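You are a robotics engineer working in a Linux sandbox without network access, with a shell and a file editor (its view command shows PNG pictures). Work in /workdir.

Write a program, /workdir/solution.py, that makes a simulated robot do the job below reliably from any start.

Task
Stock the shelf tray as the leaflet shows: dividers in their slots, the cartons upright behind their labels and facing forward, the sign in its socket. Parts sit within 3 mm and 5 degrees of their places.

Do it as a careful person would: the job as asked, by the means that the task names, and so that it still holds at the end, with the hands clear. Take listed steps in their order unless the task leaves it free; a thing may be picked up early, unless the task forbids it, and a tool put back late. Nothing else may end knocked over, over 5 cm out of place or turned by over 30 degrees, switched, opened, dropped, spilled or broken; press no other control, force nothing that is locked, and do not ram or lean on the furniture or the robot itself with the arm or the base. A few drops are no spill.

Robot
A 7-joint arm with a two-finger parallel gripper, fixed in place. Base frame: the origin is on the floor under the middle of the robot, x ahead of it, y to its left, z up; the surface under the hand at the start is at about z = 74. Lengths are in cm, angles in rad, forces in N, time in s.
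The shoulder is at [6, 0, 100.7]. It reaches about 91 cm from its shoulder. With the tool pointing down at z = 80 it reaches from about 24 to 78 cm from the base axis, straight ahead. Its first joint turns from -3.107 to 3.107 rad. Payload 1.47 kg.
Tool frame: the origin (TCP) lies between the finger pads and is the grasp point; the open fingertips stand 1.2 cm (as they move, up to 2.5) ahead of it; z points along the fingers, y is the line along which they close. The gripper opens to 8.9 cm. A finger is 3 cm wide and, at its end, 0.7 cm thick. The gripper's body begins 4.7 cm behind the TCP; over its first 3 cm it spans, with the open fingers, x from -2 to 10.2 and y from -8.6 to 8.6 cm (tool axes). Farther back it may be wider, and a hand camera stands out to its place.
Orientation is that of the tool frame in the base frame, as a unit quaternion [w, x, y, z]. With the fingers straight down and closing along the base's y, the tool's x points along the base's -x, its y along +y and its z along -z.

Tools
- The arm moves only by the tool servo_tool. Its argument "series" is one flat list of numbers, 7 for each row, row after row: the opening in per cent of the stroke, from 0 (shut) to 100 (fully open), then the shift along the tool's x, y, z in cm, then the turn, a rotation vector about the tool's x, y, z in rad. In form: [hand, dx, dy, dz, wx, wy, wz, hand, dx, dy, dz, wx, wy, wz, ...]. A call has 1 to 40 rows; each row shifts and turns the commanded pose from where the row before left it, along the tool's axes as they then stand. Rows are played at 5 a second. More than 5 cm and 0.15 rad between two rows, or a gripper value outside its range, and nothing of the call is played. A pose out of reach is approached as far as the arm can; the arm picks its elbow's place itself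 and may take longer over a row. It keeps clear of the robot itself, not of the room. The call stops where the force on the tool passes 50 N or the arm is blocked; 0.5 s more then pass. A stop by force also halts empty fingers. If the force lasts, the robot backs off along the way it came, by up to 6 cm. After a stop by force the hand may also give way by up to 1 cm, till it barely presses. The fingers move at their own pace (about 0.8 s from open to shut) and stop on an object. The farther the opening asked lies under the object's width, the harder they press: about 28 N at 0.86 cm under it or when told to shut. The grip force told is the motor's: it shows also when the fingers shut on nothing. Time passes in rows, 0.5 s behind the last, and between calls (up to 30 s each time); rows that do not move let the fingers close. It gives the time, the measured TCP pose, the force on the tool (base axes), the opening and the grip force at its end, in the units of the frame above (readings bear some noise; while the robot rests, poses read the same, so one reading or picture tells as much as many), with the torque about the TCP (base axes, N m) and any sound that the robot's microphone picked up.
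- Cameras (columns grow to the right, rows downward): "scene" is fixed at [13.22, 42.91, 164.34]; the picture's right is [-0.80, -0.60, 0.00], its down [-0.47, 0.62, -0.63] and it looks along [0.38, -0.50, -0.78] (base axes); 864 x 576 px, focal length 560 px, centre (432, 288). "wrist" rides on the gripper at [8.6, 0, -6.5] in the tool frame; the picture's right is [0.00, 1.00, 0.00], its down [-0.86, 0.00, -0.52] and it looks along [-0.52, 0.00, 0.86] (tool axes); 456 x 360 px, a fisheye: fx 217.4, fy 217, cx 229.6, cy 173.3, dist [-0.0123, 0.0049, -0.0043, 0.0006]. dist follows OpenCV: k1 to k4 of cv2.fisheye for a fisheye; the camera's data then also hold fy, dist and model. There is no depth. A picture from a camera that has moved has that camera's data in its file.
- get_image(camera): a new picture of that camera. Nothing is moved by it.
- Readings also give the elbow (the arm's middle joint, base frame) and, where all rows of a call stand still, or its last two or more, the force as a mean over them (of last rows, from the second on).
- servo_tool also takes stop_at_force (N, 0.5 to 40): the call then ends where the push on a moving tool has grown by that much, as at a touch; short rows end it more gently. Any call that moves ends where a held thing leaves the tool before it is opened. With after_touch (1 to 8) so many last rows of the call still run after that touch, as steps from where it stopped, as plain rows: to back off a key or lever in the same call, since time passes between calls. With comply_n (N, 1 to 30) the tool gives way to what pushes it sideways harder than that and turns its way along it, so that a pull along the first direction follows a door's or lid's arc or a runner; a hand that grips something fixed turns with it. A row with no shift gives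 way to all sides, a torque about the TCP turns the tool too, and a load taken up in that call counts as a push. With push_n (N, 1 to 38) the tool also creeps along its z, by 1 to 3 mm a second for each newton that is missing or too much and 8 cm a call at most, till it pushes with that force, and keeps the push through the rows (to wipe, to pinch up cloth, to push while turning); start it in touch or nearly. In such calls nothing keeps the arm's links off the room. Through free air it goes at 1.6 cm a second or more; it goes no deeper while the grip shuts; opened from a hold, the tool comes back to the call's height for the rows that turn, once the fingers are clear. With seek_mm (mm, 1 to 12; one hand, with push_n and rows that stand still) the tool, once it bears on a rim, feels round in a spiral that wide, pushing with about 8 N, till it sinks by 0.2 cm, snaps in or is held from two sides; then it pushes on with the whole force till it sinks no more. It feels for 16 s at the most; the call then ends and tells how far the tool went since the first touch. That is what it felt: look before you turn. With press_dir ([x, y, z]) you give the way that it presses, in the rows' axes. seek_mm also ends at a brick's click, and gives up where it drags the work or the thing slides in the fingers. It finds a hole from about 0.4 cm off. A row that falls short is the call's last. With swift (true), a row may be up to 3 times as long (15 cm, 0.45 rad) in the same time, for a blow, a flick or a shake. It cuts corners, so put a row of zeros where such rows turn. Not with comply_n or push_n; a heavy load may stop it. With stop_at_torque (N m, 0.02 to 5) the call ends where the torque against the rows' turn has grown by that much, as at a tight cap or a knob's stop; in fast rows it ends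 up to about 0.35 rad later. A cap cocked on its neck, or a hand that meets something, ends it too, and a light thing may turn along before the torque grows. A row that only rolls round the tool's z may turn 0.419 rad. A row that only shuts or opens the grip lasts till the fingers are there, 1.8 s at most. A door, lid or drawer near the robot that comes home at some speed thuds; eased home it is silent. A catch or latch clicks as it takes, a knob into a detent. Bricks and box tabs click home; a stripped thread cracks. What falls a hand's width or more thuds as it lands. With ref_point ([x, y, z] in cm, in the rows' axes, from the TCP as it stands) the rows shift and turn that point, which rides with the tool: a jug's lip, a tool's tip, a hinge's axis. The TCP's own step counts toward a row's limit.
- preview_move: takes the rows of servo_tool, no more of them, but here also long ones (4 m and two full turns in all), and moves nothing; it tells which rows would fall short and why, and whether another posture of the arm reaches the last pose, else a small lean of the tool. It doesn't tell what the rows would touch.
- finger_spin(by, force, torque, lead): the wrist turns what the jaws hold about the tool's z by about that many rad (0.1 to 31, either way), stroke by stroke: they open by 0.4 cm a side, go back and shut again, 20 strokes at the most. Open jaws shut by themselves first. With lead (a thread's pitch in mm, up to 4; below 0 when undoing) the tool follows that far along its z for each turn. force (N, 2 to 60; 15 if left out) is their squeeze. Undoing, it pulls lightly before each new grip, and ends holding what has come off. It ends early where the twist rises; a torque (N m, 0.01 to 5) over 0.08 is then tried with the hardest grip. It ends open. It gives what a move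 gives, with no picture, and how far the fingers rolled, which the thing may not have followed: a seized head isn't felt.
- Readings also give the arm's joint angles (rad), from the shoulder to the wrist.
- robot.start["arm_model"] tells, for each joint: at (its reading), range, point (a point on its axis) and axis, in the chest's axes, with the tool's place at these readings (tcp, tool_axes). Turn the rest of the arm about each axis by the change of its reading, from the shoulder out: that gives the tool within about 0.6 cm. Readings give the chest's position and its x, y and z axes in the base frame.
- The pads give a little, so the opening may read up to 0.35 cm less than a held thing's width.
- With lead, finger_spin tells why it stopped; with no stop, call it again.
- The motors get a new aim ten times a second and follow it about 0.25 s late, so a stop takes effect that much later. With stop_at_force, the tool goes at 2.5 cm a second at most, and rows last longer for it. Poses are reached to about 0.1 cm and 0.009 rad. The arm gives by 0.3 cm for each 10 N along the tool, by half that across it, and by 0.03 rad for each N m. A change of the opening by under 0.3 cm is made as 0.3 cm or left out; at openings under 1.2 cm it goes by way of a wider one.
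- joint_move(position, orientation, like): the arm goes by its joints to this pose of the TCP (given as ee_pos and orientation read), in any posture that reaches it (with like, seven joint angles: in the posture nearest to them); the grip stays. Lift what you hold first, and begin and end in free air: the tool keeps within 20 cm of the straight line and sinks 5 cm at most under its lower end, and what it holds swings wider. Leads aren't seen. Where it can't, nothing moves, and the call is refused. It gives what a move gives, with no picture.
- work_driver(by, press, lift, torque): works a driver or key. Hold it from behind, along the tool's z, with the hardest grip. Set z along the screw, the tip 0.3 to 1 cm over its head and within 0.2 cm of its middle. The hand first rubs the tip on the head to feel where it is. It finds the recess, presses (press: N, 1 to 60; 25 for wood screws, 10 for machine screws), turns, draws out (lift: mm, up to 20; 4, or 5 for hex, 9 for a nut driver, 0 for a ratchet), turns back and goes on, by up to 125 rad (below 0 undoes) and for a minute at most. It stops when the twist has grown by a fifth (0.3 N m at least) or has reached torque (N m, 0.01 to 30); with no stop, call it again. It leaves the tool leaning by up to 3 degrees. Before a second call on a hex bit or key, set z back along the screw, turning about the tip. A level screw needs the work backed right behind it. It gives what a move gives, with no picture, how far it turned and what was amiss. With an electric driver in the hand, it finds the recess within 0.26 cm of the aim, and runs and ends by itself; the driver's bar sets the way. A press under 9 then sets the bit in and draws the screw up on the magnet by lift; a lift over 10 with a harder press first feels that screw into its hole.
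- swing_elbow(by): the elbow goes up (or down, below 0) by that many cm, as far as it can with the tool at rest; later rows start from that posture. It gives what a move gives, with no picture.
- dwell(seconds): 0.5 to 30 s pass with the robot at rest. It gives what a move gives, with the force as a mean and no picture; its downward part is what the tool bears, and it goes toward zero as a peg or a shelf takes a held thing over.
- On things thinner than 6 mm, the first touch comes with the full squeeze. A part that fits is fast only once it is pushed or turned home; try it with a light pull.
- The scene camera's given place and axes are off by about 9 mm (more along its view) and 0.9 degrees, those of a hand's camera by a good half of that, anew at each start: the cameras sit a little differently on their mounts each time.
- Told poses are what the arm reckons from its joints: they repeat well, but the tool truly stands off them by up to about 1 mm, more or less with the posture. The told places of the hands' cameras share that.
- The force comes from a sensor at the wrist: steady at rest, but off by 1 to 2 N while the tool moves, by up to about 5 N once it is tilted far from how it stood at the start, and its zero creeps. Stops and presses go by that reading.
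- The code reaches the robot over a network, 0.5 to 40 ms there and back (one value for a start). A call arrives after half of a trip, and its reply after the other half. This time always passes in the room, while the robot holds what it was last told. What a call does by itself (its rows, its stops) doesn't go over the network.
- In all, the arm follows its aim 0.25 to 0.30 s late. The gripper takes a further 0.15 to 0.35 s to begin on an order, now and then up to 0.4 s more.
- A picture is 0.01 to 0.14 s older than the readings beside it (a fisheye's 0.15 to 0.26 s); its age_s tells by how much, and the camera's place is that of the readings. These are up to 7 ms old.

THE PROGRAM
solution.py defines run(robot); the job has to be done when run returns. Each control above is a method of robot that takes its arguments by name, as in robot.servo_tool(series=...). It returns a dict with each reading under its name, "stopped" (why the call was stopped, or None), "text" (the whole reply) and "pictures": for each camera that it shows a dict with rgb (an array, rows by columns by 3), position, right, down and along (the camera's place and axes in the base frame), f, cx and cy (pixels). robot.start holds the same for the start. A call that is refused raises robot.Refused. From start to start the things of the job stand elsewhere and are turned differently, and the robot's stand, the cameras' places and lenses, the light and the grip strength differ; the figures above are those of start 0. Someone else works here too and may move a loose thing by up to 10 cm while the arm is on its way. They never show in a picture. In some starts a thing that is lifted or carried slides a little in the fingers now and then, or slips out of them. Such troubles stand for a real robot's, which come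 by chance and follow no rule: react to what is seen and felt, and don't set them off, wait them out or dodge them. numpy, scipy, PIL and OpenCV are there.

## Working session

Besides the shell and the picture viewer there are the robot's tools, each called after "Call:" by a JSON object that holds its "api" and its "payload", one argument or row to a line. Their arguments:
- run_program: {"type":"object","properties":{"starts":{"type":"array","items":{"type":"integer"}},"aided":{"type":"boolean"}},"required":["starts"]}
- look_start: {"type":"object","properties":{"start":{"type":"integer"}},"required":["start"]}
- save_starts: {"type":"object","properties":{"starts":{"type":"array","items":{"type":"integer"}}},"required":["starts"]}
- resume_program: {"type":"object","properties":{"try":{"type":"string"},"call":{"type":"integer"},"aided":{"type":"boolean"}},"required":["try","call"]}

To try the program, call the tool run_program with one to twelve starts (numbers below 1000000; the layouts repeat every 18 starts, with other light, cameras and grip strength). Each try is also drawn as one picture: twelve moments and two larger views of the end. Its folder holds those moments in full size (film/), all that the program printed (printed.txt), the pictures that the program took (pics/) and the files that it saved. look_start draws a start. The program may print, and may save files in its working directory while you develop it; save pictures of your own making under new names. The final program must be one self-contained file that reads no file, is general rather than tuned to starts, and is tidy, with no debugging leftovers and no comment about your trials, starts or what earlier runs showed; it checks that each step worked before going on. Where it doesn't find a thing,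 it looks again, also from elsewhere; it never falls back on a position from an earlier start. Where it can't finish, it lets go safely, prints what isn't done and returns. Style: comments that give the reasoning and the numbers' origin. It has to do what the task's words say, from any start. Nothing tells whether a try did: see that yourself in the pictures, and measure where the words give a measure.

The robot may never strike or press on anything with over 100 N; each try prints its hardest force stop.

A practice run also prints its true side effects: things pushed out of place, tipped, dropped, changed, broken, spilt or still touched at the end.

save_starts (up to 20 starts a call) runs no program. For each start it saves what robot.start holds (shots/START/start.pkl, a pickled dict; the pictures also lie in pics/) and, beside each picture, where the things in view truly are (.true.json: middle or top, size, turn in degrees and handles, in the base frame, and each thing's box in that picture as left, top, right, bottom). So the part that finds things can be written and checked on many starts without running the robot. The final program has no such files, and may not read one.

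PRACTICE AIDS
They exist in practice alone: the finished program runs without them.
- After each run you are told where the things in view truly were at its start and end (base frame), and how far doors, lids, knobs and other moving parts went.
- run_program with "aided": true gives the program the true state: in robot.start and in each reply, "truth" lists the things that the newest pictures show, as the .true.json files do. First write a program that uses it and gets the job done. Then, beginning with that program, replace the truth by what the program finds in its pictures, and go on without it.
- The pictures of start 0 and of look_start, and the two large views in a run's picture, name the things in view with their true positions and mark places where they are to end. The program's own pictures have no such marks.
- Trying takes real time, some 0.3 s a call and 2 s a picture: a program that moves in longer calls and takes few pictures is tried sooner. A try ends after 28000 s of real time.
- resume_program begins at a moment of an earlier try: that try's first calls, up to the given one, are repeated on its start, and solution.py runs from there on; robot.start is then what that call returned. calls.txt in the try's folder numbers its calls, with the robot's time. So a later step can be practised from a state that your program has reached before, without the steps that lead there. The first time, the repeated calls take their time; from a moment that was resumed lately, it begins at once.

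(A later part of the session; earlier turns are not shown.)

```bash
cd /workdir; cat src/d_arm.py src/e_scene.py
```

```text
# --------------------------------------------------------------------- arm

BEARS = 2.5  # an upward force that is well over the sensor's noise and the friction in a slot


class Trouble(Exception):
    """Things are not as they were thought to be; the table must be looked over anew."""


def tool_pose(reply):
    T = pose(*reply["ee_pos"])
    T[:3, :3] = Rotation.from_quat(np.roll(reply["orientation"], -1)).as_matrix()
    return T


def roll(angles):
    """How far the wrist is rolled: as it straightens, the fifth joint adds to the last."""
    return angles[6] + angles[4] * np.cos(angles[5])


class Joints:
    """The arm's geometry, to know beforehand what it reaches."""

    def __init__(self, start):
        model, chest = start["arm_model"], pose(*start["chest position"])
        chest[:3, :3] = np.transpose(start["chest axes"])
        tool = pose(*model["tcp"])
        tool[:3, :3] = np.transpose(model["tool_axes"])
        self.at, self.tool = np.array(model["at"]), chest @ tool
        self.points = apply(chest, model["point"])
        self.axes = np.array(model["axis"]) @ chest[:3, :3].T
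        self.axes /= np.linalg.norm(self.axes, axis=1, keepdims=True)
        self.low, self.high = np.transpose(model["range"]) + [[0.2], [-0.2]]
        self.low[3] = 0.65  # with a straighter elbow the arm follows badly

    def forward(self, angles):
        T, points, axes = np.eye(4), [], []
        for point, axis, turn in zip(self.points, self.axes, angles - self.at):
            points.append(apply(T, point))
            axes.append(T[:3, :3] @ axis)
            joint = screw([0, 0, 0, *(axis * turn)])
            joint[:3, 3] = point - joint[:3, :3] @ point
            T = T @ joint
        return T @ self.tool, np.array(points), np.array(axes)

    def bearing(self, T):
        """Direction and distance of a pose from the first joint's axis."""
        x, y = T[:2, 3] - self.points[0, :2]
        return np.arctan2(y, x), np.hypot(x, y)

    def solve(self, T):
        """Joint angles for a tool pose with the elbow up, or None."""
        azimuth = self.bearing(T)[0]
        angles = np.array([azimuth, 0.3, 0, 1.5, 0, 1.2, wrap(azimuth - hand_yaw(T))])
        for _ in range(20):
            now, points, axes = self.forward(angles)
            turn = cv2.Rodrigues(T[:3, :3] @ now[:3, :3].T)[0].ravel()
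            miss = np.r_[T[:3, 3] - now[:3, 3], 30 * turn]
            if np.linalg.norm(miss) < 0.1:
                angles[6] = wrap(angles[6])
                return angles if ((angles > self.low) & (angles < self.high)).all() else None
            slope = np.c_[np.cross(axes, now[:3, 3] - points), 30 * axes]
            slope[2] = 0  # the upper arm stays unrolled
            step = np.linalg.solve(slope @ slope.T + np.eye(7), slope @ miss)
            angles += step / max(1, abs(step).max() / 0.6)
        return None

    def drawn_in(self, T, distance):
        azimuth = self.bearing(T)[0]
        return pose(-distance * np.cos(azimuth), -distance * np.sin(azimuth)) @ T

    def in_reach(self, poses):
        """A way through these poses that is drawn toward the robot, smoothly, where the arm is too short."""
        lacks = np.array([next((d for d in range(0, 25, 2) if self.solve(self.drawn_in(T, d)) is not None), 0)
                          for T in poses])
        rows = np.arange(len(poses))
        return [self.drawn_in(T, (lacks - 2 * abs(rows - row)).max()) for row, T in enumerate(poses)]

    def over(self, T, height):
        """Poses that lead up from T to this height, plumb as far as the arm reaches."""
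        poses = glide(T, raised(T, height - T[2, 3]), 2.5) if height > T[2, 3] + 0.01 else []
        return poses if poses and self.solve(poses[-1]) is not None else self.in_reach(poses)

    def links(self, angles):
        """Boxes round the forearm and the wrist."""
        tool, points, _ = self.forward(angles)
        return join(rod(points[3], points[5], 5.5), rod(points[5], apply(tool, (0, 0, -25)), 5))


class Arm:
    """Moves the tool. Rows add to the pose last commanded, so that is kept as `aim`."""

    STROKE = 8.9

    def __init__(self, robot):
        self.robot, self.joints = robot, Joints(robot.start)
        self.note(robot.start)
        self.aim, self.asked = self.tool, self.STROKE

    def note(self, reply):
        self.tool, self.opening = tool_pose(reply), reply["grip_width"]
        self.angles, self.elbow = np.array(reply["joint angles"]), reply["elbow"]
        self.wrench = np.array([reply["ft_force"], np.multiply(reply["ft_torque"], 100)])  # N and N cm
        return reply

    def play(self, poses, **options):
        """Go through these poses, a row each or more if need be; gives the reason for a stop, if any."""
        poses = [T for A, B in zip([self.aim, *poses], poses) for T in glide(A, B, 4.9, ease=False)]
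        for rows in (poses[first:first + 40] for first in range(0, len(poses), 40)):
            series = [float(value) for A, B in zip([self.aim, *rows], rows)
                      for value in (100 * (self.asked / self.STROKE), *unscrew(inv(A) @ B))]
            stopped = self.note(self.robot.servo_tool(series=series, **options))["stopped"]
            self.aim = rows[-1]
            shift, turn = apart(self.aim, self.tool)
            if stopped or shift > 0.8 or turn > 0.05:
                self.aim = self.tool
                return stopped or "fell short"
        return None

    def follow(self, poses):
        stopped = self.play(poses)
        if stopped:
            raise Trouble(f"the arm stopped: {stopped}")

    def steer(self, target, within, point=(0, 0, 0)):
        """Come to a near pose, so that `point` (tool frame) is `within` so much of its plumb line.

        The joints stick until the aim is about 1 mm ahead, so what is missing is added to it.
        """
        self.follow(glide(self.aim, target, 1.5))
        for _ in range(4):
            miss = (apply(target, point) - apply(self.tool, point)) * (1, 1, 0)
            turn = unscrew(inv(self.tool) @ target)[3:]
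            turn *= np.linalg.norm(turn) > 0.6 * DEG
            if np.linalg.norm(miss) < within and not turn.any():
                break
            about = pose(*point)
            self.aim = pose(*(-0.6 * miss)) @ target @ about @ screw([0, 0, 0, *(-0.6 * turn)]) @ inv(about)
            self.follow([target])

    def feel(self, target, force=5):
        """Go to the target unless something is touched first; gives the way that is left.

        A stop acts 0.25 s late and the arm gives 0.3 cm per 10 N, so at 1 to 1.7 cm/s
        a touch ends 8 to 14 N over the force asked for.
        """
        step = np.clip(apart(self.aim, target)[0] / 38, 0.2, 0.34)
        stopped = self.play(glide(self.aim, target, step, ease=False), stop_at_force=force)
        return np.linalg.norm(target[:3, 3] - self.tool[:3, 3]) if stopped else 0.0

    def press(self, free):
        """Go down from a touch until something bears the tool, by 0.6 cm at most.

        Gives the force and the torque over the `free` ones; 0.3 cm on a firm thing make about 5 N.
        """
        for _ in range(2):
            self.follow([raised(self.aim, -0.3)] * 3)
            if self.wrench[0, 2] - free[0, 2] > BEARS:
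                break
        return self.wrench - free

    def back_off(self, distance):
        self.follow(glide(self.aim, backed(self.aim, distance), 2))

    def grip(self, opening):
        self.asked = float(np.clip(opening, 0, self.STROKE))
        self.play([self.aim])

    def picture(self):
        # A picture is up to 0.26 s older than the readings, so the arm rests first.
        self.note(self.robot.dwell(seconds=0.5))
        return self.robot.get_image(camera="wrist")["pictures"]["wrist"]

    def posture(self, T, obstacles):
        """The joint angles for the tool at T, if it is in reach with the arm clear of the obstacles."""
        angles = self.joints.solve(T)
        return angles if angles is not None and gap(self.joints.links(angles), obstacles) > 1 else None

    def unwind(self):
        """Rows can wind the arm toward its joints' limits; high over the table, a joint move undoes that."""
        self.follow(self.joints.over(self.aim, HIGH + 6))  # a joint move may sink by 5
        azimuth, (x, y, _) = self.joints.bearing(self.aim)[0], self.joints.points[0]
        rest = hand_pose(x + 45 * np.cos(azimuth), y + 45 * np.sin(azimuth), HIGH + 6, azimuth)
        turn = np.roll(Rotation.from_matrix(rest[:3, :3]).as_quat(), 1)
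        with contextlib.suppress(self.robot.Refused):
            self.note(self.robot.joint_move(position=rest[:3, 3].tolist(), orientation=turn.tolist(),
                                            like=self.joints.solve(rest).tolist()))
            self.aim = self.tool

    def travel(self, target, obstacles, load=join(), margin=1.5):
        """Up, across at the least height that is clear, and down to the target."""
        angles = self.joints.solve(target)
        if angles is None:
            raise Trouble("a pose is out of reach")
        if len(load) == 0 and abs(self.angles[[2, 4]]).max() > 1.8:
            self.unwind()
        # The last joint can't turn all the way round, which decides the way to turn.
        sweep = self.joints.bearing(target)[0] - self.joints.bearing(self.aim)[0] - roll(angles) + roll(self.angles)
        sweep += wrap(hand_yaw(target) - hand_yaw(self.aim) - sweep)
        boxes = join(hand_boxes(self.asked if len(load) == 0 else self.opening), load)
        for lift, bow in itertools.product((0, 2, 4, 6, 9, 12, 15, 19), (0, 8, 16)):
            if bow == 0:
                up, down = ([T, *self.joints.over(T, max(self.aim[2, 3], target[2, 3]) + lift)] for T in (self.aim, target))
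            first, across = up[-1], glide(up[-1], down[-1], 4 - bow / 8, sweep)
            length = np.linalg.norm(down[-1][:2, 3] - first[:2, 3]) + 1e-6
            for T in across:  # bowed toward the robot, the way leads round the leaflet
                T[0, 3] -= min(bow, length / 2) * np.sin(np.pi * np.linalg.norm(T[:2, 3] - first[:2, 3]) / length)
            across[:-1] = self.joints.in_reach(across[:-1])
            if gap(swept(boxes, [first, *across]), obstacles, margin) >= margin:
                break
        else:
            raise Trouble("no way is free")
        self.follow(up[1:] + across + down[-2::-1])
        if self.elbow[2] < self.joints.forward(angles)[1][3, 2] - 1.5:  # rows let it drift to the side
            self.note(self.robot.swing_elbow(by=25))


# ------------------------------------------------------------------- scene

GROUND = box(10, 120, -90, 90, TABLE - 5, TABLE)
ALL_ROUND = np.array([-140, -70, 0, 70, 140]) * DEG


class Scene:
    """What stands where, kept up to date with the hand camera."""

    def __init__(self, arm):
        self.arm, self.mount = arm, np.zeros(6)
        self.tray, self.leaflet, self.parts = None, None, []
        self.surveys, self.calibrated = 0, False
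        self.last_seen = []  # spots where parts went missing
        self.feet = []       # spots where things have stood on the table

    def boxes(self, *but):
        return boxes_of([self.tray, self.leaflet, *self.parts], *but)

    def missing(self):
        return [kind for kind in PARTS if sum(t.kind is kind for t in self.parts) < kind.count]

    def lose(self, thing):
        self.parts.remove(thing)
        self.last_seen.append(thing.xy)

    def in_tray(self, xy):
        x, y, _ = apply(inv(self.tray.T), (*xy, TABLE))
        return bool((abs(x) < 8.3 and abs(y) < 14.6) or np.hypot(x - SOCKET, y) < 1)

    def look(self):
        picture = self.arm.picture()
        return View(picture, self.arm.tool, self.arm.opening, self.mount)

    def tour(self, poses):
        """Pictures from those of the poses that the open hand can get to."""
        views, obstacles = [], self.boxes()
        for T in poses:
            if gap(carry_boxes(T, hand_boxes(Arm.STROKE)), obstacles) >= 3 and self.arm.posture(T, obstacles) is not None:
                self.arm.travel(T, obstacles)
                if self.arm.asked < Arm.STROKE:
                    self.arm.grip(Arm.STROKE)
                views.append(self.look())
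        return views

    def overview(self):
        """Two arcs of views that cover the arm's reach; each time from new places."""
        self.surveys += 1
        shift, (x, y, _) = 11 * np.sin(2.4 * (self.surveys - 1)), self.arm.joints.points[0]
        poses = []
        for reach, tilt, azimuths in ((56, 35, (-44, -22, 0, 22, 44)), (42, 8, (48, 24, 0, -24, -48))):
            for azimuth in np.add(azimuths, shift) * DEG:
                poses.append(hand_pose(x + reach * np.cos(azimuth), y + reach * np.sin(azimuth),
                                       HIGH, azimuth, tilt * DEG))
        return self.tour(poses)

    def round_about(self, xy, yaws=ALL_ROUND, height=22, tilt=10 * DEG):
        """Pictures of a spot of the table from these sides. At 22 the hand clears every part."""
        poses = []
        for yaw in yaws:
            T = hand_pose(0, 0, TABLE + height, yaw, tilt)
            eye, along = apply(T, CAMERA), T[:3, :3] @ SIGHT
            T[:2, 3] = xy - (eye + along * (TABLE + 4 - eye[2]) / along[2])[:2]
            poses.append(T)
        return self.tour(poses)

    def survey(self):
        """Look the table over: find the tray and the leaflet, and account for every part."""
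        wide = self.overview()
        if not (self.tray and self.follow_tray(wide, 0.4)):
            self.find_tray(wide)
        leaflet, share = find_leaflet(self.tray, wide)
        if share > 0.5:
            self.leaflet = leaflet
        elif not self.leaflet:
            raise Trouble("the leaflet was not found")
        close = self.round_about(self.tray.xy)
        views, of_tray = wide + close, near_views(self.tray, wide, 7) + close
        if self.calibrated:
            self.follow_tray(close, 0.1)
        else:
            self.seat_camera(self.tray, of_tray, views)
        for thing in list(self.parts):
            # A divider can't stray in its slot, and cartons would hide it there.
            if not (thing.kind is DIVIDER and thing.home is not None) and not self.confirm(thing, views):
                self.lose(thing)
        self.search(views)
        if not self.calibrated and not self.missing():  # only now is it safe to fly low
            low = self.round_about(self.tray.xy, -ALL_ROUND, 11)
            self.calibrated = self.seat_camera(self.tray, of_tray + low, views)
            for thing in self.parts:
                self.confirm(thing, views)
        points = corners(self.boxes(self.leaflet)).reshape(-1, 3)
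        self.feet += list(points[points[:, 2] < TABLE + 0.1, :2])
        for carton in [t for t in self.parts if not t.faced]:
            self.find_front(carton)

    def move_tray(self, T):
        for thing in self.parts:
            if self.in_tray(thing.xy):
                thing.T = T @ inv(self.tray.T) @ thing.T
        self.tray.T = T

    def follow_tray(self, views, noise):
        """Refit the tray, which is loose; a change within the fit's noise is not taken over."""
        tray = Thing(TRAY, self.tray.T)
        found = settle(tray, views, self.boxes(self.tray), 5) > 0.5
        shift, turn = apart(tray.T, self.tray.T)
        if found and shift + 10 * turn > noise:
            self.move_tray(tray.T)
        return found

    def seat_camera(self, tray, views, all_views):
        tray = Thing(TRAY, tray.T)
        mount, share = calibrate(tray, views, self.boxes(self.tray), self.mount)
        if share > 0.6:
            self.tray, self.mount = self.tray or tray, mount
            self.move_tray(tray.T)
        for view in all_views + views:
            view.remount(self.mount)
        return share > 0.6

    def find_tray(self, views):
        self.calibrated = False
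        for tray in candidates(TRAY, views, 4):
            near = near_views(tray, views, 7)
            if near and self.seat_camera(tray, near, views):
                return
        raise Trouble("the tray was not found")

    def read_print(self, thing, views):
        """How well a carton's print agrees; where it clearly shows the front, that is taken over."""
        if thing.kind not in CARTONS:
            return 1.0
        T, agreement, lead = orient(thing, near_views(thing, views, 6), self.boxes(thing))
        if lead > 3 or not thing.faced:  # the smallest mark, the honeycomb, gives 3 in one good view
            thing.T, thing.faced = T, lead > 3
        return agreement

    def confirm(self, thing, views):
        """Is it still about there? If so, its pose is brought up to date."""
        before, faced = thing.T, thing.faced
        if settle(thing, views, self.boxes(thing)) > 0.5:
            shift, turn = apart(before, thing.T)
            if thing.kind in CARTONS and (shift > 1 or turn > 10 * DEG):
                thing.faced = False  # once moved, it may have been turned by any angle
            if self.read_print(thing, views) > 0.3:
                return True
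        thing.T, thing.faced = before, faced
        return False

    def admit(self, found, views):
        """Add the best of these (share of edges, thing) to the parts; gives whether there were any."""
        count = len(self.parts)
        rated = [(share * self.read_print(thing, views), thing) for share, thing in found if share > 0.55]
        for rating, thing in sorted(rated, key=lambda r: -r[0]):
            # It must rest on something, and not inside it.
            if rating > 0.42 and thing.kind in self.missing() and abs(gap(thing.boxes, join(self.boxes(), GROUND))) < 0.35:
                self.parts.append(thing)
        return len(self.parts) > count

    def search(self, views):
        """Seek the parts that are not accounted for: first upright, then any way up."""
        while self.missing() and self.search_upright(views):
            pass  # each find explains what hid another
        spots = self.last_seen[::-1] + [np.array([x, y]) for x in (42, 68) for y in (0, -32, 32)]
        for xy in spots:
            if self.missing():
                views += self.round_about(xy, ALL_ROUND + 15 * DEG * np.sin(self.surveys))
                self.search_upright(views)
            while self.missing() and self.search_fallen(views, xy):
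                pass
        if not self.missing():
            self.last_seen = []

    def search_upright(self, views):
        found = []
        for kind in self.missing():
            for thing in [Thing(kind, self.tray.T @ P) for P in places(kind)] + candidates(kind, views, kind.count + 3):
                thing.T[2, 3] = TABLE + FLOOR * self.in_tray(thing.xy)
                if gap(thing.boxes, self.boxes()) > -1:
                    found.append((settle(thing, views, self.boxes()), thing))
        return self.admit(found, views)

    def search_fallen(self, views, xy):
        things, found = [self.tray, self.leaflet, *self.parts], []
        for line in stray_lines(views, things, xy)[:8]:
            near = views_of(np.linspace(*line, 5), views, 6)
            others = boxes_of(t for t in things if np.linalg.norm(t.xy - line[0][:2]) < 35)
            for kind in self.missing() if len(near) > 2 else []:
                for start in hang(kind, line, near, others):
                    T, share = fit_edges(kind, anyhow(kind, start), 6, near, others)
                    afloat = lowest(carry_boxes(T, kind.boxes)) - TABLE
                    found.append((share, Thing(kind, raised(T, -afloat) if abs(afloat) < 0.3 else T)))
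        return self.admit(found, views)

    def find_front(self, carton):
        """The cough carton's lid looks alike both ways round, so its sides must be seen."""
        views = []
        for yaw in heading(carton.T) + np.array([0, 180, 40, 220, -40, 140]) * DEG:
            if not carton.faced:
                views += self.round_about(carton.xy, [yaw], tilt=0)
                self.read_print(carton, views)

    def check_round(self, view, xy, but):
        """Make sure that the loose parts in plain sight near a spot have not been moved."""
        for thing in self.parts:
            near = thing is not but and thing.home is None and np.linalg.norm(thing.xy - xy) < 15
            if near and self.has_moved(thing, view, 60, 0.4):
                self.lose(thing)
                raise Trouble(f"a {thing.kind.name} is not where it was")

    def has_moved(self, thing, view, enough, least):
        """Judged only with `enough` edge points in sight, of which at `least` this share must be found.

        One view leaves the distance vague, so a shift counts only if it fits clearly better.
        """
        others = self.boxes(thing)
        if len(view.edges_of(thing.kind, thing.T, others)[0]) < enough:
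            return False
        _, here = fit_edges(thing.kind, on_table(thing), 3, [view], others, (1.5,))
        T, share = fit_edges(thing.kind, on_table(thing), 3, [view], others)
        return max(here, share) < least or (apart(T, thing.T)[0] > 0.6 and share > here + 0.15)
```

```bash
cd /workdir; cat dev/t36.py dev/t55.py dev/t59.py; cat dev/drops.py; cat dev/debug.py; cat build.sh lg.sh sum.sh; cat dev/ed.py
```

```text
from lib import *
class A(Arm):
    def __init__(s,start): s.joints=Joints(start)
def scene_at(run,n):
    d=load(run); i=max(i for i,v in enumerate(d['views']) if v['n']<=n); v=getview(run,i)
    sc=Scene(A(d['start'])); sc.tray,sc.leaflet,*sc.parts=v.things; sc.mount=v.d['mount']; th=getview(run,18).things; P=corners(boxes_of(th,th[1])).reshape(-1,3); sc.feet=list(P[P[:,2]<74.1,:2]); sc.last_seen=[]; return sc,i
if __name__=='__main__':
  import re
  for run in ('011_start13','011_start14'):
    n=[int(l[1:].split()[0]) for l in open(f'runs/{run}/log.txt') if 'no way' in l][0]
    sc,i=scene_at(run,n); pl=Planner(sc); print(run,n)
    for t in sc.parts:
        if 'aller' in t.kind.name or 'cough' in t.kind.name: print(t.kind.name,(inv(sc.tray.T)@t.T)[:3,3],round(heading(t.T)/DEG,1))
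    t=[t for t in sc.parts if 'aller' in t.kind.name and t.T[2,3]<74.3][0]; G=sc.tray.T@places(t.kind)[2]
    obs=join(sc.boxes(t),GROUND)
    for g in grasps(t.kind):
        if lean(g.T)<.1 and abs(np.sin(hand_yaw(g.T)))<.1: print(g.T[:3,3],round(hand_yaw(g.T)/DEG),round(pl.room(t.T@g.T,g.width+1,obs),2),round(pl.room(G@g.T,g.width+.5,obs),2),pl.reaches(t.T@g.T,obs),pl.reaches(G@g.T,obs))
from t36 import *
def homes(sc):
    for t in sc.parts:
        t.home=next((n for n,P in enumerate(places(t.kind)) for G in alike(t.kind,sc.tray.T@P) if apart(t.T,G)[0]<.3 and apart(t.T,G)[1]<.06),None)
if __name__=='__main__':
  for run,n in (('019_start122',350),('019_start126',680),('019_start126',1200),('019_start121',246),('017_start110',684),('017_start112',405)):
    sc,i=scene_at(run,n); pl=Planner(sc); homes(sc)
    for t in sc.parts:
        if not t.upright:
            t0=time.time(); order=pl.clearing(functools.partial(pl.set_up,t),t.boxes,[t]); print(run,n,t.kind.name,t.xy,f'{time.time()-t0:.1f}s',order and [(b.kind.name[:5],b.xy) for b in order])
            if order:
                m=pl.aside(order[0],t.boxes); print('   ',m.cost,m.opening,m.grasp.T[:3,3],round(lean(m.grasp.T)/DEG),m.goal[:3,3])
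            if order is not None:
                m=pl.set_up(t,order); print('   ',m.cost,m.opening,m.grasp.T[:3,3],round(lean(t.T@m.grasp.T)/DEG),m.goal[:3,3])
from t55 import *
sc,i=scene_at('023_start133',287); pl=Planner(sc); homes(sc)
for t in sc.parts:
    if not t.upright:
        print(t.kind.name,t.T, 'gaps',sorted((round(gap(t.boxes,o.boxes),2),o.kind.name) for o in [sc.tray]+sc.parts if o is not t)[:3])
        print(len(pl.picks(t,())),len(pl.picks(t,sc.parts)),lowest(t.boxes))
        for g in grasps(t.kind):
            P=t.T@g.T
            if lean(P)<.5: print(P[:3,3],round(lean(P)/DEG),round(room(P,g.width+.44,GROUND),2),round(room(P,g.width+.44,sc.tray.boxes),2))
sc,i=scene_at('023_start130',742); 
for t in sc.parts:
    if not t.upright: print(t.kind.name,(inv(sc.tray.T)@t.T@t.kind.middle)[:3,3],t.T[:3,2])
show([('023_start130',i),('023_start133',scene_at('023_start133',236)[1])],2,1.5,True)


# ======== development: artificial drops ========
DROPS = dict(divider=2, carton=3, sign=1)
_travel, _follow = Arm.travel, Arm.follow
def _t(arm, target, obstacles, load=join(), margin=1.5):
    if 'rng' not in _S:
        _S['rng'] = np.random.default_rng(int(abs(arm.robot.start['pictures']['wrist']['rgb'].sum())) % 100000); _S['left'] = dict(DROPS)
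    kind = {0: None, 1: 'carton', 4: 'divider', 3: 'sign'}[len(load)]
    _S['drop'] = bool(kind and _S['left'][kind] and _S['rng'].random() < dict(divider=.45, carton=.28, sign=1)[kind])
    if _S['drop']: _S['left'][kind] -= 1
    return _travel(arm, target, obstacles, load, margin)
def _f(arm, poses):
    if _S.get('drop'):
        _S['drop'] = False
        k = int(_S['rng'].integers(5, len(poses))); asked = arm.asked
        _follow(arm, poses[:k]); arm.asked = min(8.9, max(1.6, arm.opening + .5))
        arm.play(poses[k:k + 4]); L('DROP at row', k, 'of', len(poses), _p(arm.tool)); arm.grip(asked)
        raise Trouble('dropped on purpose')
    return _follow(arm, poses)
Arm.travel, Arm.follow = _t, _f


# ======== development logging (never in the final file) ========
import pickle, time, traceback
np.set_printoptions(precision=2, suppress=True, linewidth=170)
_LOG = open('log.txt', 'w'); _VIEWS = []; _S = {}
def L(*a):
    print(f"[{_S.get('n',0)} t={_S.get('t',0):.0f} cpu={time.process_time():.0f}]", *a, file=_LOG, flush=True)
def _p(T): return f"({T[0,3]:.2f},{T[1,3]:.2f},{T[2,3]:.2f} y{heading(T)/DEG:.1f} l{min(lean(T),np.pi-lean(T))/DEG:.1f})"
class _Robot:
    def __init__(s, r): s.r = r; s.start = r.start; s.Refused = r.Refused
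    def __getattr__(s, name):
        f = getattr(s.r, name)
        def g(**k):
            r = f(**k); _S['n'] = _S.get('n', 0) + 1; _S['t'] = r.get('t') or _S.get('t', 0)
            if r.get('truth'): _S['truth'] = r['truth']
            if name != 'get_image': _S['last'] = r
            if name == 'swing_elbow': L('   swing', r['ee_pos'], np.array(r['joint angles']), r['stopped'])
            if name == 'servo_tool':
                L('   servo', len(k['series']) // 7, 'F' if 'stop_at_force' in k else '', r['ee_pos'], 'f', r['ft_force'], 'g', r['grip_width'], r['grip_force'], 'q', np.array(r['joint angles']), (r['stopped'] or '')[:70], 'SOUND' + r['text'].split('sound')[1][:60] if 'sound' in r['text'] else '')
            return r
        return g
def _wrap(cls, name, before=None, after=None):
    f = getattr(cls, name)
    def g(*a, **k):
        if before: before(*a, **k)
        r = f(*a, **k)
        if after: after(r, *a, **k)
        return r
    setattr(cls, name, g)
def _state(sc): return [(t.kind.name, t.T.copy(), t.home) for t in (sc.tray, sc.leaflet, *sc.parts) if t]
def _look(v, sc):
    _VIEWS.append(dict(pic=v.picture, tool=v.tool, opening=sc.arm.opening, mount=sc.mount.copy(), state=_state(sc), truth=_S.get('truth'), n=_S['n'])); _S['truth'] = None
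    L('  view', len(_VIEWS) - 1)
def _err(t):
    tr = _VIEWS[-1]['truth'] or []
    c = apply(t.T, (0, 0, t.kind.size[2] / 2))
    e = [(*(c - q['centre']), wrap(heading(t.T) - (q['yaw'] + 90) * DEG) / DEG) for q in tr if t.kind.name in q['name'] and np.linalg.norm(c - q['centre']) < 3]
    return 'err' + str(np.array(e[0])) if e else ''
_wrap(Scene, 'look', after=_look)
def _rel(s, t): return f'{t.kind.name[:3]}' + (str(min(((inv(s.tray.T @ P) @ t.T)[:2, 3] for P in places(t.kind)), key=np.linalg.norm)) if s.in_tray(t.xy) and t.upright else _p(t.T))
_wrap(Scene, 'survey', after=lambda r, s: L('SURVEY', 'tray', _p(s.tray.T), 'mount', s.mount[:3], s.mount[3:] / DEG, 'missing', [k.name for k in s.missing()], '\n', *[_rel(s, t) for t in s.parts]))
_wrap(Scene, 'seat_camera', after=lambda r, s, t, v, a: L('  seat', r, len(v), _p(s.tray.T) if s.tray else '', s.mount[:3], s.mount[3:] / DEG))
_wrap(Scene, 'lose', before=lambda s, t: L('LOST', t.kind.name, _p(t.T)))
_wrap(Scene, 'admit', after=lambda r, s, f, v: L('  admit', r, *[f'{t.kind.name[:3]} {sh:.2f}{_p(t.T)}{"*" * (t in s.parts)}' for sh, t in sorted(f, key=lambda f: -f[0])[:5]]) if s.surveys > 1 or s.missing() else 0)
_se = settle
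def settle(thing, views, others, *a):
    r = _se(thing, views, others, *a)
    if len(views) == 1 or (len(views) < 7 and _S['n'] > 65) or (thing.home is not None and r < .6): L('  settle' + '*' * (len(views) > 1), thing.kind.name[:5], f'{r:.2f}', _p(thing.T), _err(thing) if len(views) == 1 else '')
    return r
_or = orient
def orient(c, views, others):
    r = _or(c, views, others)
    if len(views) == 1: L('  print', f'{r[1]:.2f} {r[2]:.1f}', 'TURNED' if apart(r[0], c.T)[1] > .1 else '')
    return r
_wrap(Job, 'take', before=lambda j, m: L('MOVE', m.thing.kind.name, _p(m.thing.T), '->', _p(inv(j.scene.tray.T) @ m.goal) if j.scene.in_tray(m.goal[:2, 3]) else 'PARK' + _p(m.goal), f'cost {m.cost:.2f} open {m.opening:.1f} grasp', _p(m.grasp.T)))
_wrap(Job, 'lower', after=lambda r, j, g: L('  lowered', (inv(g) @ j.arm.tool @ j.hold.T)[:3, 3]))
_wrap(Job, 'stands_at', after=lambda r, j, g: L('  EARLY', r, (inv(g) @ j.hold.thing.T)[:3, 3], [f'{f[0][1]:.2f}' for f in _S['fits'][-2:]], _err(j.hold.thing)))
_wrap(Job, 'way_off', after=lambda r, j, f, t: L('  NUDGE', r))
_wrap(Arm, 'press', after=lambda r, a, f: L('  PRESS', *r))
_wrap(Arm, 'unwind', after=lambda r, a: L('  UNWOUND', a.angles))
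_wrap(Job, 'put', after=lambda r, j, g: L('  placed', *[(t.home, (inv(g) @ t.T)[:2, 3]) for t in j.scene.parts if apart(t.T, g)[0] < 2]))
_fe = fit_edges
def fit_edges(kind, place, free, views, others, *a):
    r = _fe(kind, place, free, views, others, *a); _S.setdefault('fits', []).append((r, place(np.zeros(free)))); del _S['fits'][:-3]
    if kind is TRAY: L('  trayfit', len(views), f'{r[1]:.2f} {apart(r[0], place(np.zeros(free)))[0]:.2f}')
    return r
_ti = Trouble.__init__
def _tinit(s, m): L('TROUBLE', m, [f'{f[0][1]:.2f}' for f in _S.get('fits', [])[-1:]]); _ti(s, m)
Trouble.__init__ = _tinit
_run = run
def run(robot):
    try: _run(_Robot(robot))
    except Exception: L(traceback.format_exc()); print(traceback.format_exc()[-600:])
    finally:
        L('END'); pickle.dump(dict(views=_VIEWS, start={k: v for k, v in robot.start.items() if k != 'pictures'}), open('views.pkl', 'wb'))
#!/bin/bash
# ./build.sh [extra dev files...]  -> solution.py
cd /workdir; cat src/[a-y]_*.py "$@" > solution.py; python -m py_compile solution.py
#!/bin/bash
# lg.sh run from to [pattern to drop]
awk -v a=$2 -v b=$3 -F'[][ ]' '$2+0>=a && $2+0<=b' /workdir/runs/$1/log.txt | grep -v -E "${4:-XXXX}" | sed -e 's/ cpu=[0-9]*//' -e 's/ q \[.*\] / /' | cut -c1-${5:-150}
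#!/bin/bash
for r in /workdir/runs/$1*; do echo "== $(basename $r) moves $(grep -c MOVE $r/log.txt) $(tail -1 $r/log.txt)"; grep -E -e 'TROUBLE|DROP|SOUND|EARLY|PRESS|NUDGE|UNWOUND|LOST|PARK|Error|left the' $r/log.txt | sed 's/ cpu=[0-9]*//' | cut -c1-200 | head -${2:-12}; done
def sub(f,a,b):
    f='/workdir/'+f
    s=open(f).read(); assert s.count(a)==1,(f,a,s.count(a)); open(f,'w').write(s.replace(a,b))
def between(f,a,b,new):
    f='/workdir/'+f
    s=open(f).read(); i=s.index(a); j=s.index(b,i+1) if b else len(s); open(f,'w').write(s[:i]+new+s[j:])
A,B,C,D,E,F,G=['src/'+n+'.py' for n in 'a_geometry b_models c_vision d_arm e_scene f_plan g_job'.split()]
```

```bash
cd /workdir; grep -n -E "TROUBLE|MOVE|DROP|LOST|SURVEY" runs/023_start130/log.txt | sed 's/ cpu=[0-9]*//' | cut -c1-190 | sed -n '24,70p'; ls runs/023_start130; ./lg.sh 023_start130 742 760 'view|trayfit' 220
```

```text
430:[434 t=878] DROP at row 5 of 19 (52.81,20.58,97.75 y-6.5 l0.3)
432:[435 t=879] TROUBLE dropped on purpose ['0.83']
433:[435 t=879] LOST multivitamin carton (52.79,20.54,87.57 y-6.5 l0.2)
483:[495 t=977] SURVEY tray (50.93,-0.05,74.00 y-0.1 l0.0) mount [ 0.26  0.42 -0.91] [-0.44 -0.08 -0.04] missing [] 
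485:[495 t=977] MOVE multivitamin carton (52.51,20.27,75.42 y-0.9 l38.9) -> PARK(37.66,25.60,74.00 y90.0 l0.0) cost 1.45 open 6.7 grasp (0.00,0.55,10.05 y-90.0 l36.0)
496:[504 t=1021] TROUBLE the arm stopped: stopped in row 27: the held thing left the tool; the commanded pose is now the measured one ['0.85']
497:[504 t=1021] LOST multivitamin carton (40.26,23.04,85.11 y64.1 l10.6)
535:[550 t=1086] SURVEY tray (50.93,-0.05,74.00 y-0.1 l0.0) mount [ 0.26  0.42 -0.91] [-0.44 -0.08 -0.04] missing [] 
537:[550 t=1086] MOVE multivitamin carton (55.79,9.30,74.60 y3.5 l0.0) -> (5.00,9.60,0.60 y0.0 l0.0) cost 0.00 open 6.7 grasp (0.00,0.00,10.23 y0.0 l0.0)
562:[569 t=1131] MOVE multivitamin carton (41.26,22.66,74.00 y53.4 l0.0) -> (-5.00,9.60,0.60 y0.0 l0.0) cost 0.00 open 6.7 grasp (0.00,0.00,10.23 y0.0 l0.0)
587:[588 t=1168] MOVE multivitamin carton (68.66,37.71,74.00 y-9.2 l0.0) -> (0.00,9.60,0.60 y0.0 l0.0) cost 1.96 open 6.7 grasp (-0.38,0.00,10.15 y0.0 l24.0)
613:[608 t=1208] MOVE ascorbic acid carton (61.86,-34.72,74.00 y99.1 l0.0) -> (5.00,3.20,0.60 y0.0 l0.0) cost 0.18 open 6.6 grasp (0.00,0.00,10.64 y0.0 l0.0)
624:[617 t=1232] DROP at row 11 of 31 (60.97,-29.61,99.34 y85.4 l0.3)
626:[618 t=1233] TROUBLE dropped on purpose ['0.98']
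627:[618 t=1233] LOST ascorbic acid carton (60.97,-29.71,88.67 y85.4 l0.2)
665:[664 t=1299] SURVEY tray (50.93,-0.05,74.00 y-0.1 l0.0) mount [ 0.26  0.42 -0.91] [-0.44 -0.08 -0.04] missing [] 
667:[664 t=1299] MOVE ascorbic acid carton (51.58,45.39,74.00 y-1.5 l0.0) -> (5.00,3.20,0.60 y0.0 l0.0) cost 0.05 open 6.6 grasp (0.00,0.00,10.64 y0.0 l0.0)
678:[673 t=1332] DROP at row 20 of 27 (55.73,6.37,99.42 y-0.6 l0.2)
680:[674 t=1334] TROUBLE dropped on purpose ['0.84']
681:[674 t=1334] LOST ascorbic acid carton (55.59,6.38,88.70 y-0.6 l0.2)
733:[737 t=1435] SURVEY tray (50.93,-0.05,74.00 y-0.1 l0.0) mount [ 0.26  0.42 -0.91] [-0.44 -0.08 -0.04] missing [] 
735:[737 t=1435] MOVE ascorbic acid carton (53.05,14.75,76.21 y1.3 l89.9) -> PARK(32.72,28.45,76.20 y-120.0 l90.0) cost 6.32 open 5.4 grasp (-0.00,-2.92,5.23 y-90.0 l60.0)
744:[744 t=1462] TROUBLE the fingers met something on their way to the ascorbic acid carton ['0.86']
782:[791 t=1530] SURVEY tray (50.93,-0.05,74.00 y-0.1 l0.0) mount [ 0.26  0.42 -0.91] [-0.44 -0.08 -0.04] missing [] 
784:[791 t=1530] MOVE ascorbic acid carton (53.05,14.73,76.21 y1.2 l89.9) -> PARK(32.72,28.45,76.20 y-120.0 l90.0) cost 8.37 open 5.4 grasp (-0.00,-2.92,5.23 y-90.0 l60.0)
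793:[798 t=1548] TROUBLE the fingers met something on their way to the ascorbic acid carton ['0.85']
831:[845 t=1615] SURVEY tray (50.93,-0.05,74.00 y-0.1 l0.0) mount [ 0.26  0.42 -0.91] [-0.44 -0.08 -0.04] missing [] 
833:[845 t=1615] MOVE ascorbic acid carton (53.08,14.73,76.21 y1.3 l89.9) -> PARK(32.72,28.45,76.20 y-120.0 l90.0) cost 10.36 open 5.4 grasp (-0.00,-2.92,5.23 y-90.0 l60.0)
842:[852 t=1635] TROUBLE the fingers met something on their way to the ascorbic acid carton ['0.79']
880:[899 t=1701] SURVEY tray (50.93,-0.05,74.00 y-0.1 l0.0) mount [ 0.26  0.42 -0.91] [-0.44 -0.08 -0.04] missing [] 
882:[899 t=1701] MOVE ascorbic acid carton (53.06,14.72,76.21 y1.2 l89.9) -> PARK(32.72,28.45,76.20 y-120.0 l90.0) cost 11.91 open 4.8 grasp (-0.00,-3.00,5.41 y-90.0 l72.0)
918:[934 t=1767] MOVE ascorbic acid carton (32.79,28.45,76.20 y-119.8 l90.0) -> PARK(37.66,25.60,74.00 y-90.0 l0.0) cost 5.31 open 5.9 grasp (-0.00,-1.62,7.87 y90.0 l60.0)
930:[944 t=1793] TROUBLE the arm stopped: stopped in row 6: the held thing left the tool; the commanded pose is now the measured one ['0.90']
931:[944 t=1793] LOST ascorbic acid carton (32.88,28.36,85.25 y-119.8 l89.8)
980:[1003 t=1890] SURVEY tray (50.93,-0.05,74.00 y-0.1 l0.0) mount [ 0.26  0.42 -0.91] [-0.44 -0.08 -0.04] missing [] 
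982:[1003 t=1890] MOVE ascorbic acid carton (33.72,27.92,76.24 y-123.3 l89.8) -> PARK(37.66,25.60,74.00 y60.0 l0.0) cost 6.10 open 4.8 grasp (-0.00,-0.82,10.17 y-90.0 l60.0)
993:[1012 t=1930] TROUBLE the arm stopped: stopped in row 13: the held thing left the tool; the commanded pose is now the measured one ['0.88']
994:[1012 t=1930] LOST ascorbic acid carton (39.73,24.69,83.19 y90.7 l15.8)
1032:[1058 t=1996] SURVEY tray (50.93,-0.05,74.00 y-0.1 l0.0) mount [ 0.26  0.42 -0.91] [-0.44 -0.08 -0.04] missing [] 
1034:[1058 t=1996] MOVE cough syrup carton (48.11,-41.52,74.00 y-75.3 l0.0) -> (4.93,-3.20,0.60 y0.0 l0.0) cost 0.00 open 6.9 grasp (0.00,0.00,9.91 y0.0 l0.0)
1061:[1079 t=2055] MOVE cough syrup carton (52.39,35.79,74.00 y83.9 l0.0) -> (-4.93,-3.20,0.60 y0.0 l0.0) cost 0.00 open 6.9 grasp (0.00,0.00,9.91 y0.0 l0.0)
1089:[1101 t=2098] MOVE cough syrup carton (70.51,-30.84,74.00 y-17.0 l0.0) -> (0.00,-3.20,0.60 y0.0 l0.0) cost 0.18 open 6.9 grasp (-0.19,0.00,9.89 y0.0 l12.0)
1116:[1122 t=2137] MOVE allergy syrup carton (60.00,23.05,74.00 y-12.3 l0.0) -> (4.98,-9.60,0.60 y0.0 l0.0) cost 0.20 open 6.8 grasp (-0.00,0.00,9.92 y90.0 l0.0)
1145:[1145 t=2182] MOVE allergy syrup carton (51.11,29.06,74.00 y-11.7 l0.0) -> (-4.98,-9.60,0.60 y0.0 l0.0) cost 0.20 open 6.8 grasp (-0.00,0.00,9.92 y90.0 l0.0)
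1169:[1163 t=2220] MOVE allergy syrup carton (53.43,-30.78,74.00 y-13.9 l0.0) -> (0.00,-9.60,0.60 y0.0 l0.0) cost 2.64 open 5.3 grasp (0.19,0.00,9.90 y-0.0 l12.0)
1205:[1198 t=2290] MOVE sign (30.12,-33.89,74.00 y-7.5 l0.0) -> (10.85,0.00,0.60 y180.0 l0.0) cost 0.20 open 2.6 grasp (0.00,-0.00,15.66 y-90.0 l0.0)
1216:[1208 t=2318] DROP at row 14 of 50 (33.19,-30.61,104.37 y-79.6 l0.4)
calls.txt
film
film.png
log.txt
pics
printed.txt
solution.py
views.pkl
[742 t=1458]    servo 3  [53.0, 18.1, 82.75] f [1.6, -1.8, 0.4] g 5.36 0.1  
[743 t=1461]    servo 21 F [53.09, 19.0, 81.21] f [1.6, -0.8, 1.5] g 5.36 0.1 stopped in row 12: the force on the tool changed by as much as was ask 
[744 t=1462]    servo 5  [53.04, 16.01, 86.41] f [1.2, -1.3, 0.1] g 5.36 0.2  
[744 t=1462] TROUBLE the fingers met something on their way to the ascorbic acid carton ['0.86']
[745 t=1471]    servo 40  [48.83, -36.17, 102.73] f [0.7, 1.2, 0.0] g 5.36 0.1  
[746 t=1472]    servo 1  [48.83, -36.16, 102.73] f [0.5, 1.0, -0.2] g 8.84 0.2  
[749 t=1475]    servo 9  [59.19, -17.52, 102.81] f [1.0, 0.7, -0.6] g 8.89 0.0  
[752 t=1479]    servo 9  [61.89, 3.73, 102.85] f [1.3, 0.5, 0.1] g 8.84 0.1  
[755 t=1482]    servo 9  [56.38, 24.35, 102.88] f [1.9, 0.2, -0.3] g 8.89 0.1  
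[758 t=1486]    servo 9  [43.62, 41.48, 102.99] f [1.7, -0.4, -0.3] g 8.84 0.1  
```

```bash
cd /workdir; grep -n -E "TROUBLE|MOVE|DROP|LOST" runs/023_start137/log.txt | sed 's/ cpu=[0-9]*//' | cut -c1-190 | sed -n '14,70p'; awk -F'[][ ]' '$2+0>=530 && $2+0<=550' runs/023_start137/log.txt | sed 's/ cpu=[0-9]*//' | cut -c1-230
```

```text
329:[325 t=619] DROP at row 10 of 19 (49.00,11.50,98.01 y-0.2 l0.3)
331:[326 t=620] TROUBLE dropped on purpose ['0.85']
332:[326 t=620] LOST multivitamin carton (48.97,11.53,87.66 y-0.3 l0.2)
384:[386 t=716] MOVE multivitamin carton (54.55,17.78,76.26 y52.1 l89.3) -> PARK(38.63,27.08,76.25 y-30.0 l90.0) cost 4.17 open 6.7 grasp (-3.04,-0.00,5.21 y180.0 l72.0)
395:[395 t=750] DROP at row 11 of 31 (53.94,22.19,93.84 y19.0 l18.8)
397:[396 t=751] TROUBLE dropped on purpose ['0.96']
398:[396 t=751] LOST multivitamin carton (48.98,20.50,90.49 y30.1 l89.4)
451:[457 t=848] MOVE multivitamin carton (52.12,18.61,76.27 y90.0 l89.8) -> PARK(38.63,27.08,76.25 y-30.0 l90.0) cost 3.86 open 6.7 grasp (-3.04,-0.00,5.21 y180.0 l72.0)
463:[467 t=885] DROP at row 22 of 27 (43.33,24.55,85.68 y-30.3 l18.1)
465:[468 t=886] TROUBLE dropped on purpose ['0.90']
466:[468 t=886] LOST multivitamin carton (38.74,27.23,82.27 y106.1 l90.0)
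518:[528 t=984] MOVE multivitamin carton (39.73,28.66,76.26 y-56.6 l89.5) -> PARK(43.39,26.83,74.00 y150.0 l0.0) cost 4.77 open 6.7 grasp (-0.69,0.00,9.92 y180.0 l48.0)
556:[565 t=1068] MOVE ascorbic acid carton (57.55,-22.71,74.00 y-26.8 l0.0) -> (-5.00,3.20,0.60 y0.0 l0.0) cost 0.00 open 6.6 grasp (0.00,0.00,10.64 y0.0 l0.0)
582:[585 t=1112] MOVE ascorbic acid carton (55.29,41.34,74.00 y7.8 l0.0) -> (5.00,3.20,0.60 y0.0 l0.0) cost 0.12 open 6.6 grasp (0.00,0.00,10.64 y0.0 l0.0)
585:[587 t=1119] TROUBLE the arm stopped: fell short ['0.91']
624:[633 t=1184] MOVE ascorbic acid carton (55.28,41.33,74.00 y7.9 l0.0) -> (5.00,3.20,0.60 y0.0 l0.0) cost 0.20 open 6.6 grasp (-0.00,0.00,10.64 y90.0 l0.0)
662:[670 t=1260] MOVE ascorbic acid carton (65.34,-36.44,74.00 y109.3 l0.0) -> (-0.00,3.20,0.60 y0.0 l0.0) cost 1.68 open 5.4 grasp (0.20,0.00,10.62 y-0.0 l12.0)
688:[690 t=1304] MOVE cough syrup carton (56.38,31.61,74.00 y71.8 l0.0) -> (4.93,-3.20,0.60 y0.0 l0.0) cost 0.20 open 6.9 grasp (-0.00,0.00,9.91 y90.0 l0.0)
712:[708 t=1351] MOVE cough syrup carton (52.10,-43.11,74.00 y-85.8 l0.0) -> (-4.93,-3.20,0.60 y0.0 l0.0) cost 0.20 open 6.9 grasp (-0.00,0.00,9.91 y90.0 l0.0)
736:[726 t=1392] MOVE cough syrup carton (72.61,-36.38,74.00 y-8.6 l0.0) -> (0.00,-3.20,0.60 y0.0 l0.0) cost 3.93 open 6.9 grasp (-0.37,0.00,11.43 y0.0 l24.0)
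763:[747 t=1436] MOVE allergy syrup carton (66.09,31.75,74.00 y-30.0 l0.0) -> (4.98,-9.60,0.60 y0.0 l0.0) cost 0.20 open 6.8 grasp (-0.00,0.00,9.92 y90.0 l0.0)
788:[766 t=1476] MOVE allergy syrup carton (56.19,-30.82,74.00 y-6.2 l0.0) -> (-4.98,-9.60,0.60 y0.0 l0.0) cost 0.20 open 6.8 grasp (-0.00,0.00,9.92 y90.0 l0.0)
816:[788 t=1514] MOVE allergy syrup carton (65.69,20.33,74.00 y14.2 l0.0) -> (-0.00,-9.60,0.60 y0.0 l0.0) cost 0.72 open 6.8 grasp (0.00,0.00,9.92 y0.0 l0.0)
843:[809 t=1552] MOVE sign (42.77,-41.87,74.00 y0.5 l0.0) -> (10.85,0.00,0.60 y180.0 l0.0) cost 0.20 open 2.6 grasp (0.00,-0.00,15.66 y-90.0 l0.0)
853:[818 t=1574] DROP at row 25 of 48 (54.71,-21.11,104.12 y0.3 l0.1)
855:[819 t=1575] TROUBLE dropped on purpose ['0.83']
856:[819 t=1575] LOST sign (54.79,-20.97,88.58 y90.3 l0.3)
907:[878 t=1668] MOVE sign (47.39,-19.31,76.36 y131.8 l82.6) -> PARK(35.17,-25.67,76.01 y0.0 l83.7) cost 7.29 open 2.0 grasp (2.25,-0.00,6.84 y-180.0 l72.0)
942:[914 t=1752] MOVE sign (35.18,-25.58,76.01 y-0.4 l83.7) -> PARK(43.37,-25.67,74.00 y0.0 l0.0) cost 7.73 open 3.8 grasp (2.02,0.00,7.24 y-0.0 l48.0)
978:[951 t=1836] MOVE sign (43.38,-25.62,74.00 y0.0 l0.0) -> (10.85,0.00,0.60 y180.0 l0.0) cost 0.20 open 2.6 grasp (0.00,-0.00,15.66 y-90.0 l0.0)
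[530 t=1004]    servo 19  [52.34, 21.45, 82.77] f [0.7, 0.6, -0.6] g 6.64 0.0 q [-0.16  0.78  0.51  1.5   0.17  1.44 -2.36]  
[532 t=1005]   view 136
[532 t=1005]   settle multi 0.75 (39.70,28.64,76.26 y-56.5 l89.5) err[ -0.05  -0.04   0.11 -26.49]
[532 t=1005]   print 0.65 1.0 
[533 t=1006]    servo 3  [51.26, 22.15, 81.33] f [0.6, 0.6, -0.8] g 6.64 0.1 q [-0.15  0.78  0.51  1.56  0.18  1.39 -2.36]  
[534 t=1007]    servo 1  [51.11, 22.0, 81.29] f [0.8, 0.7, -0.8] g 6.64 0.0 q [-0.16  0.78  0.51  1.56  0.17  1.39 -2.37]  
[535 t=1013]    servo 26 F [48.28, 23.71, 77.57] f [0.9, 0.5, -1.0] g 6.64 0.0 q [-0.14  0.78  0.52  1.69  0.18  1.25 -2.37]  
[536 t=1014]    servo 1  [48.28, 23.71, 77.57] f [0.9, 0.3, -0.5] g 4.52 24.9 q [-0.14  0.78  0.52  1.69  0.18  1.25 -2.37]  
[537 t=1023]    servo 40  [43.86, 25.19, 89.45] f [1.2, -0.9, -2.0] g 4.52 25.2 q [ 0.03  0.22  0.6   2.   -0.15  1.17 -0.04]  
[538 t=1028]    servo 25  [44.47, 26.23, 89.47] f [0.8, 0.7, -2.1] g 4.52 25.2 q [-0.05  0.52  0.43  1.72  0.41  1.51  0.76]  
[540 t=1029]   view 137
[541 t=1030]    servo 1  [44.53, 26.27, 90.08] f [0.7, 0.8, -2.4] g 4.52 24.9 q [-0.05  0.52  0.43  1.71  0.42  1.52  0.77]  
[542 t=1031]    servo 1  [44.4, 26.25, 90.01] f [0.8, 0.9, -2.1] g 4.52 25.0 q [-0.05  0.52  0.44  1.71  0.42  1.52  0.77]  
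[543 t=1036]    servo 24 F [44.46, 26.22, 85.3] f [0.8, 0.9, -2.1] g 4.52 24.6 q [-0.04  0.59  0.42  1.74  0.4   1.43  0.73]  
[544 t=1037]    servo 1  [44.46, 26.2, 85.85] f [0.6, 0.8, -2.2] g 4.52 25.1 q [-0.04  0.58  0.42  1.74  0.4   1.44  0.73]  
[545 t=1038]    servo 1  [44.5, 26.22, 85.87] f [0.7, 0.8, -2.2] g 4.52 24.7 q [-0.04  0.58  0.42  1.74  0.4   1.44  0.73]  
[546 t=1038]    servo 1  [44.38, 26.18, 85.81] f [0.7, 0.6, -2.4] g 4.52 25.1 q [-0.04  0.58  0.42  1.75  0.4   1.44  0.73]  
[547 t=1039]    servo 1  [44.44, 26.23, 85.86] f [0.8, 0.6, -2.4] g 4.52 24.8 q [-0.04  0.58  0.42  1.74  0.4   1.44  0.73]  
[548 t=1042]    servo 10 F [44.47, 26.27, 83.96] f [0.9, 0.4, -1.2] g 4.52 25.1 q [-0.03  0.61  0.41  1.75  0.4   1.4   0.72]  
[548 t=1042]   lowered [-0.01 -0.04  0.05]
[549 t=1043]    servo 1  [44.46, 26.26, 83.96] f [0.9, 0.6, -0.5] g 6.72 0.2 q [-0.03  0.61  0.41  1.75  0.4   1.4   0.72]  
[550 t=1045]    servo 7  [49.55, 23.27, 89.27] f [0.8, 0.7, -0.8] g 6.72 0.1 q [-0.06  0.66  0.39  1.5   0.36  1.62  0.76]  
```

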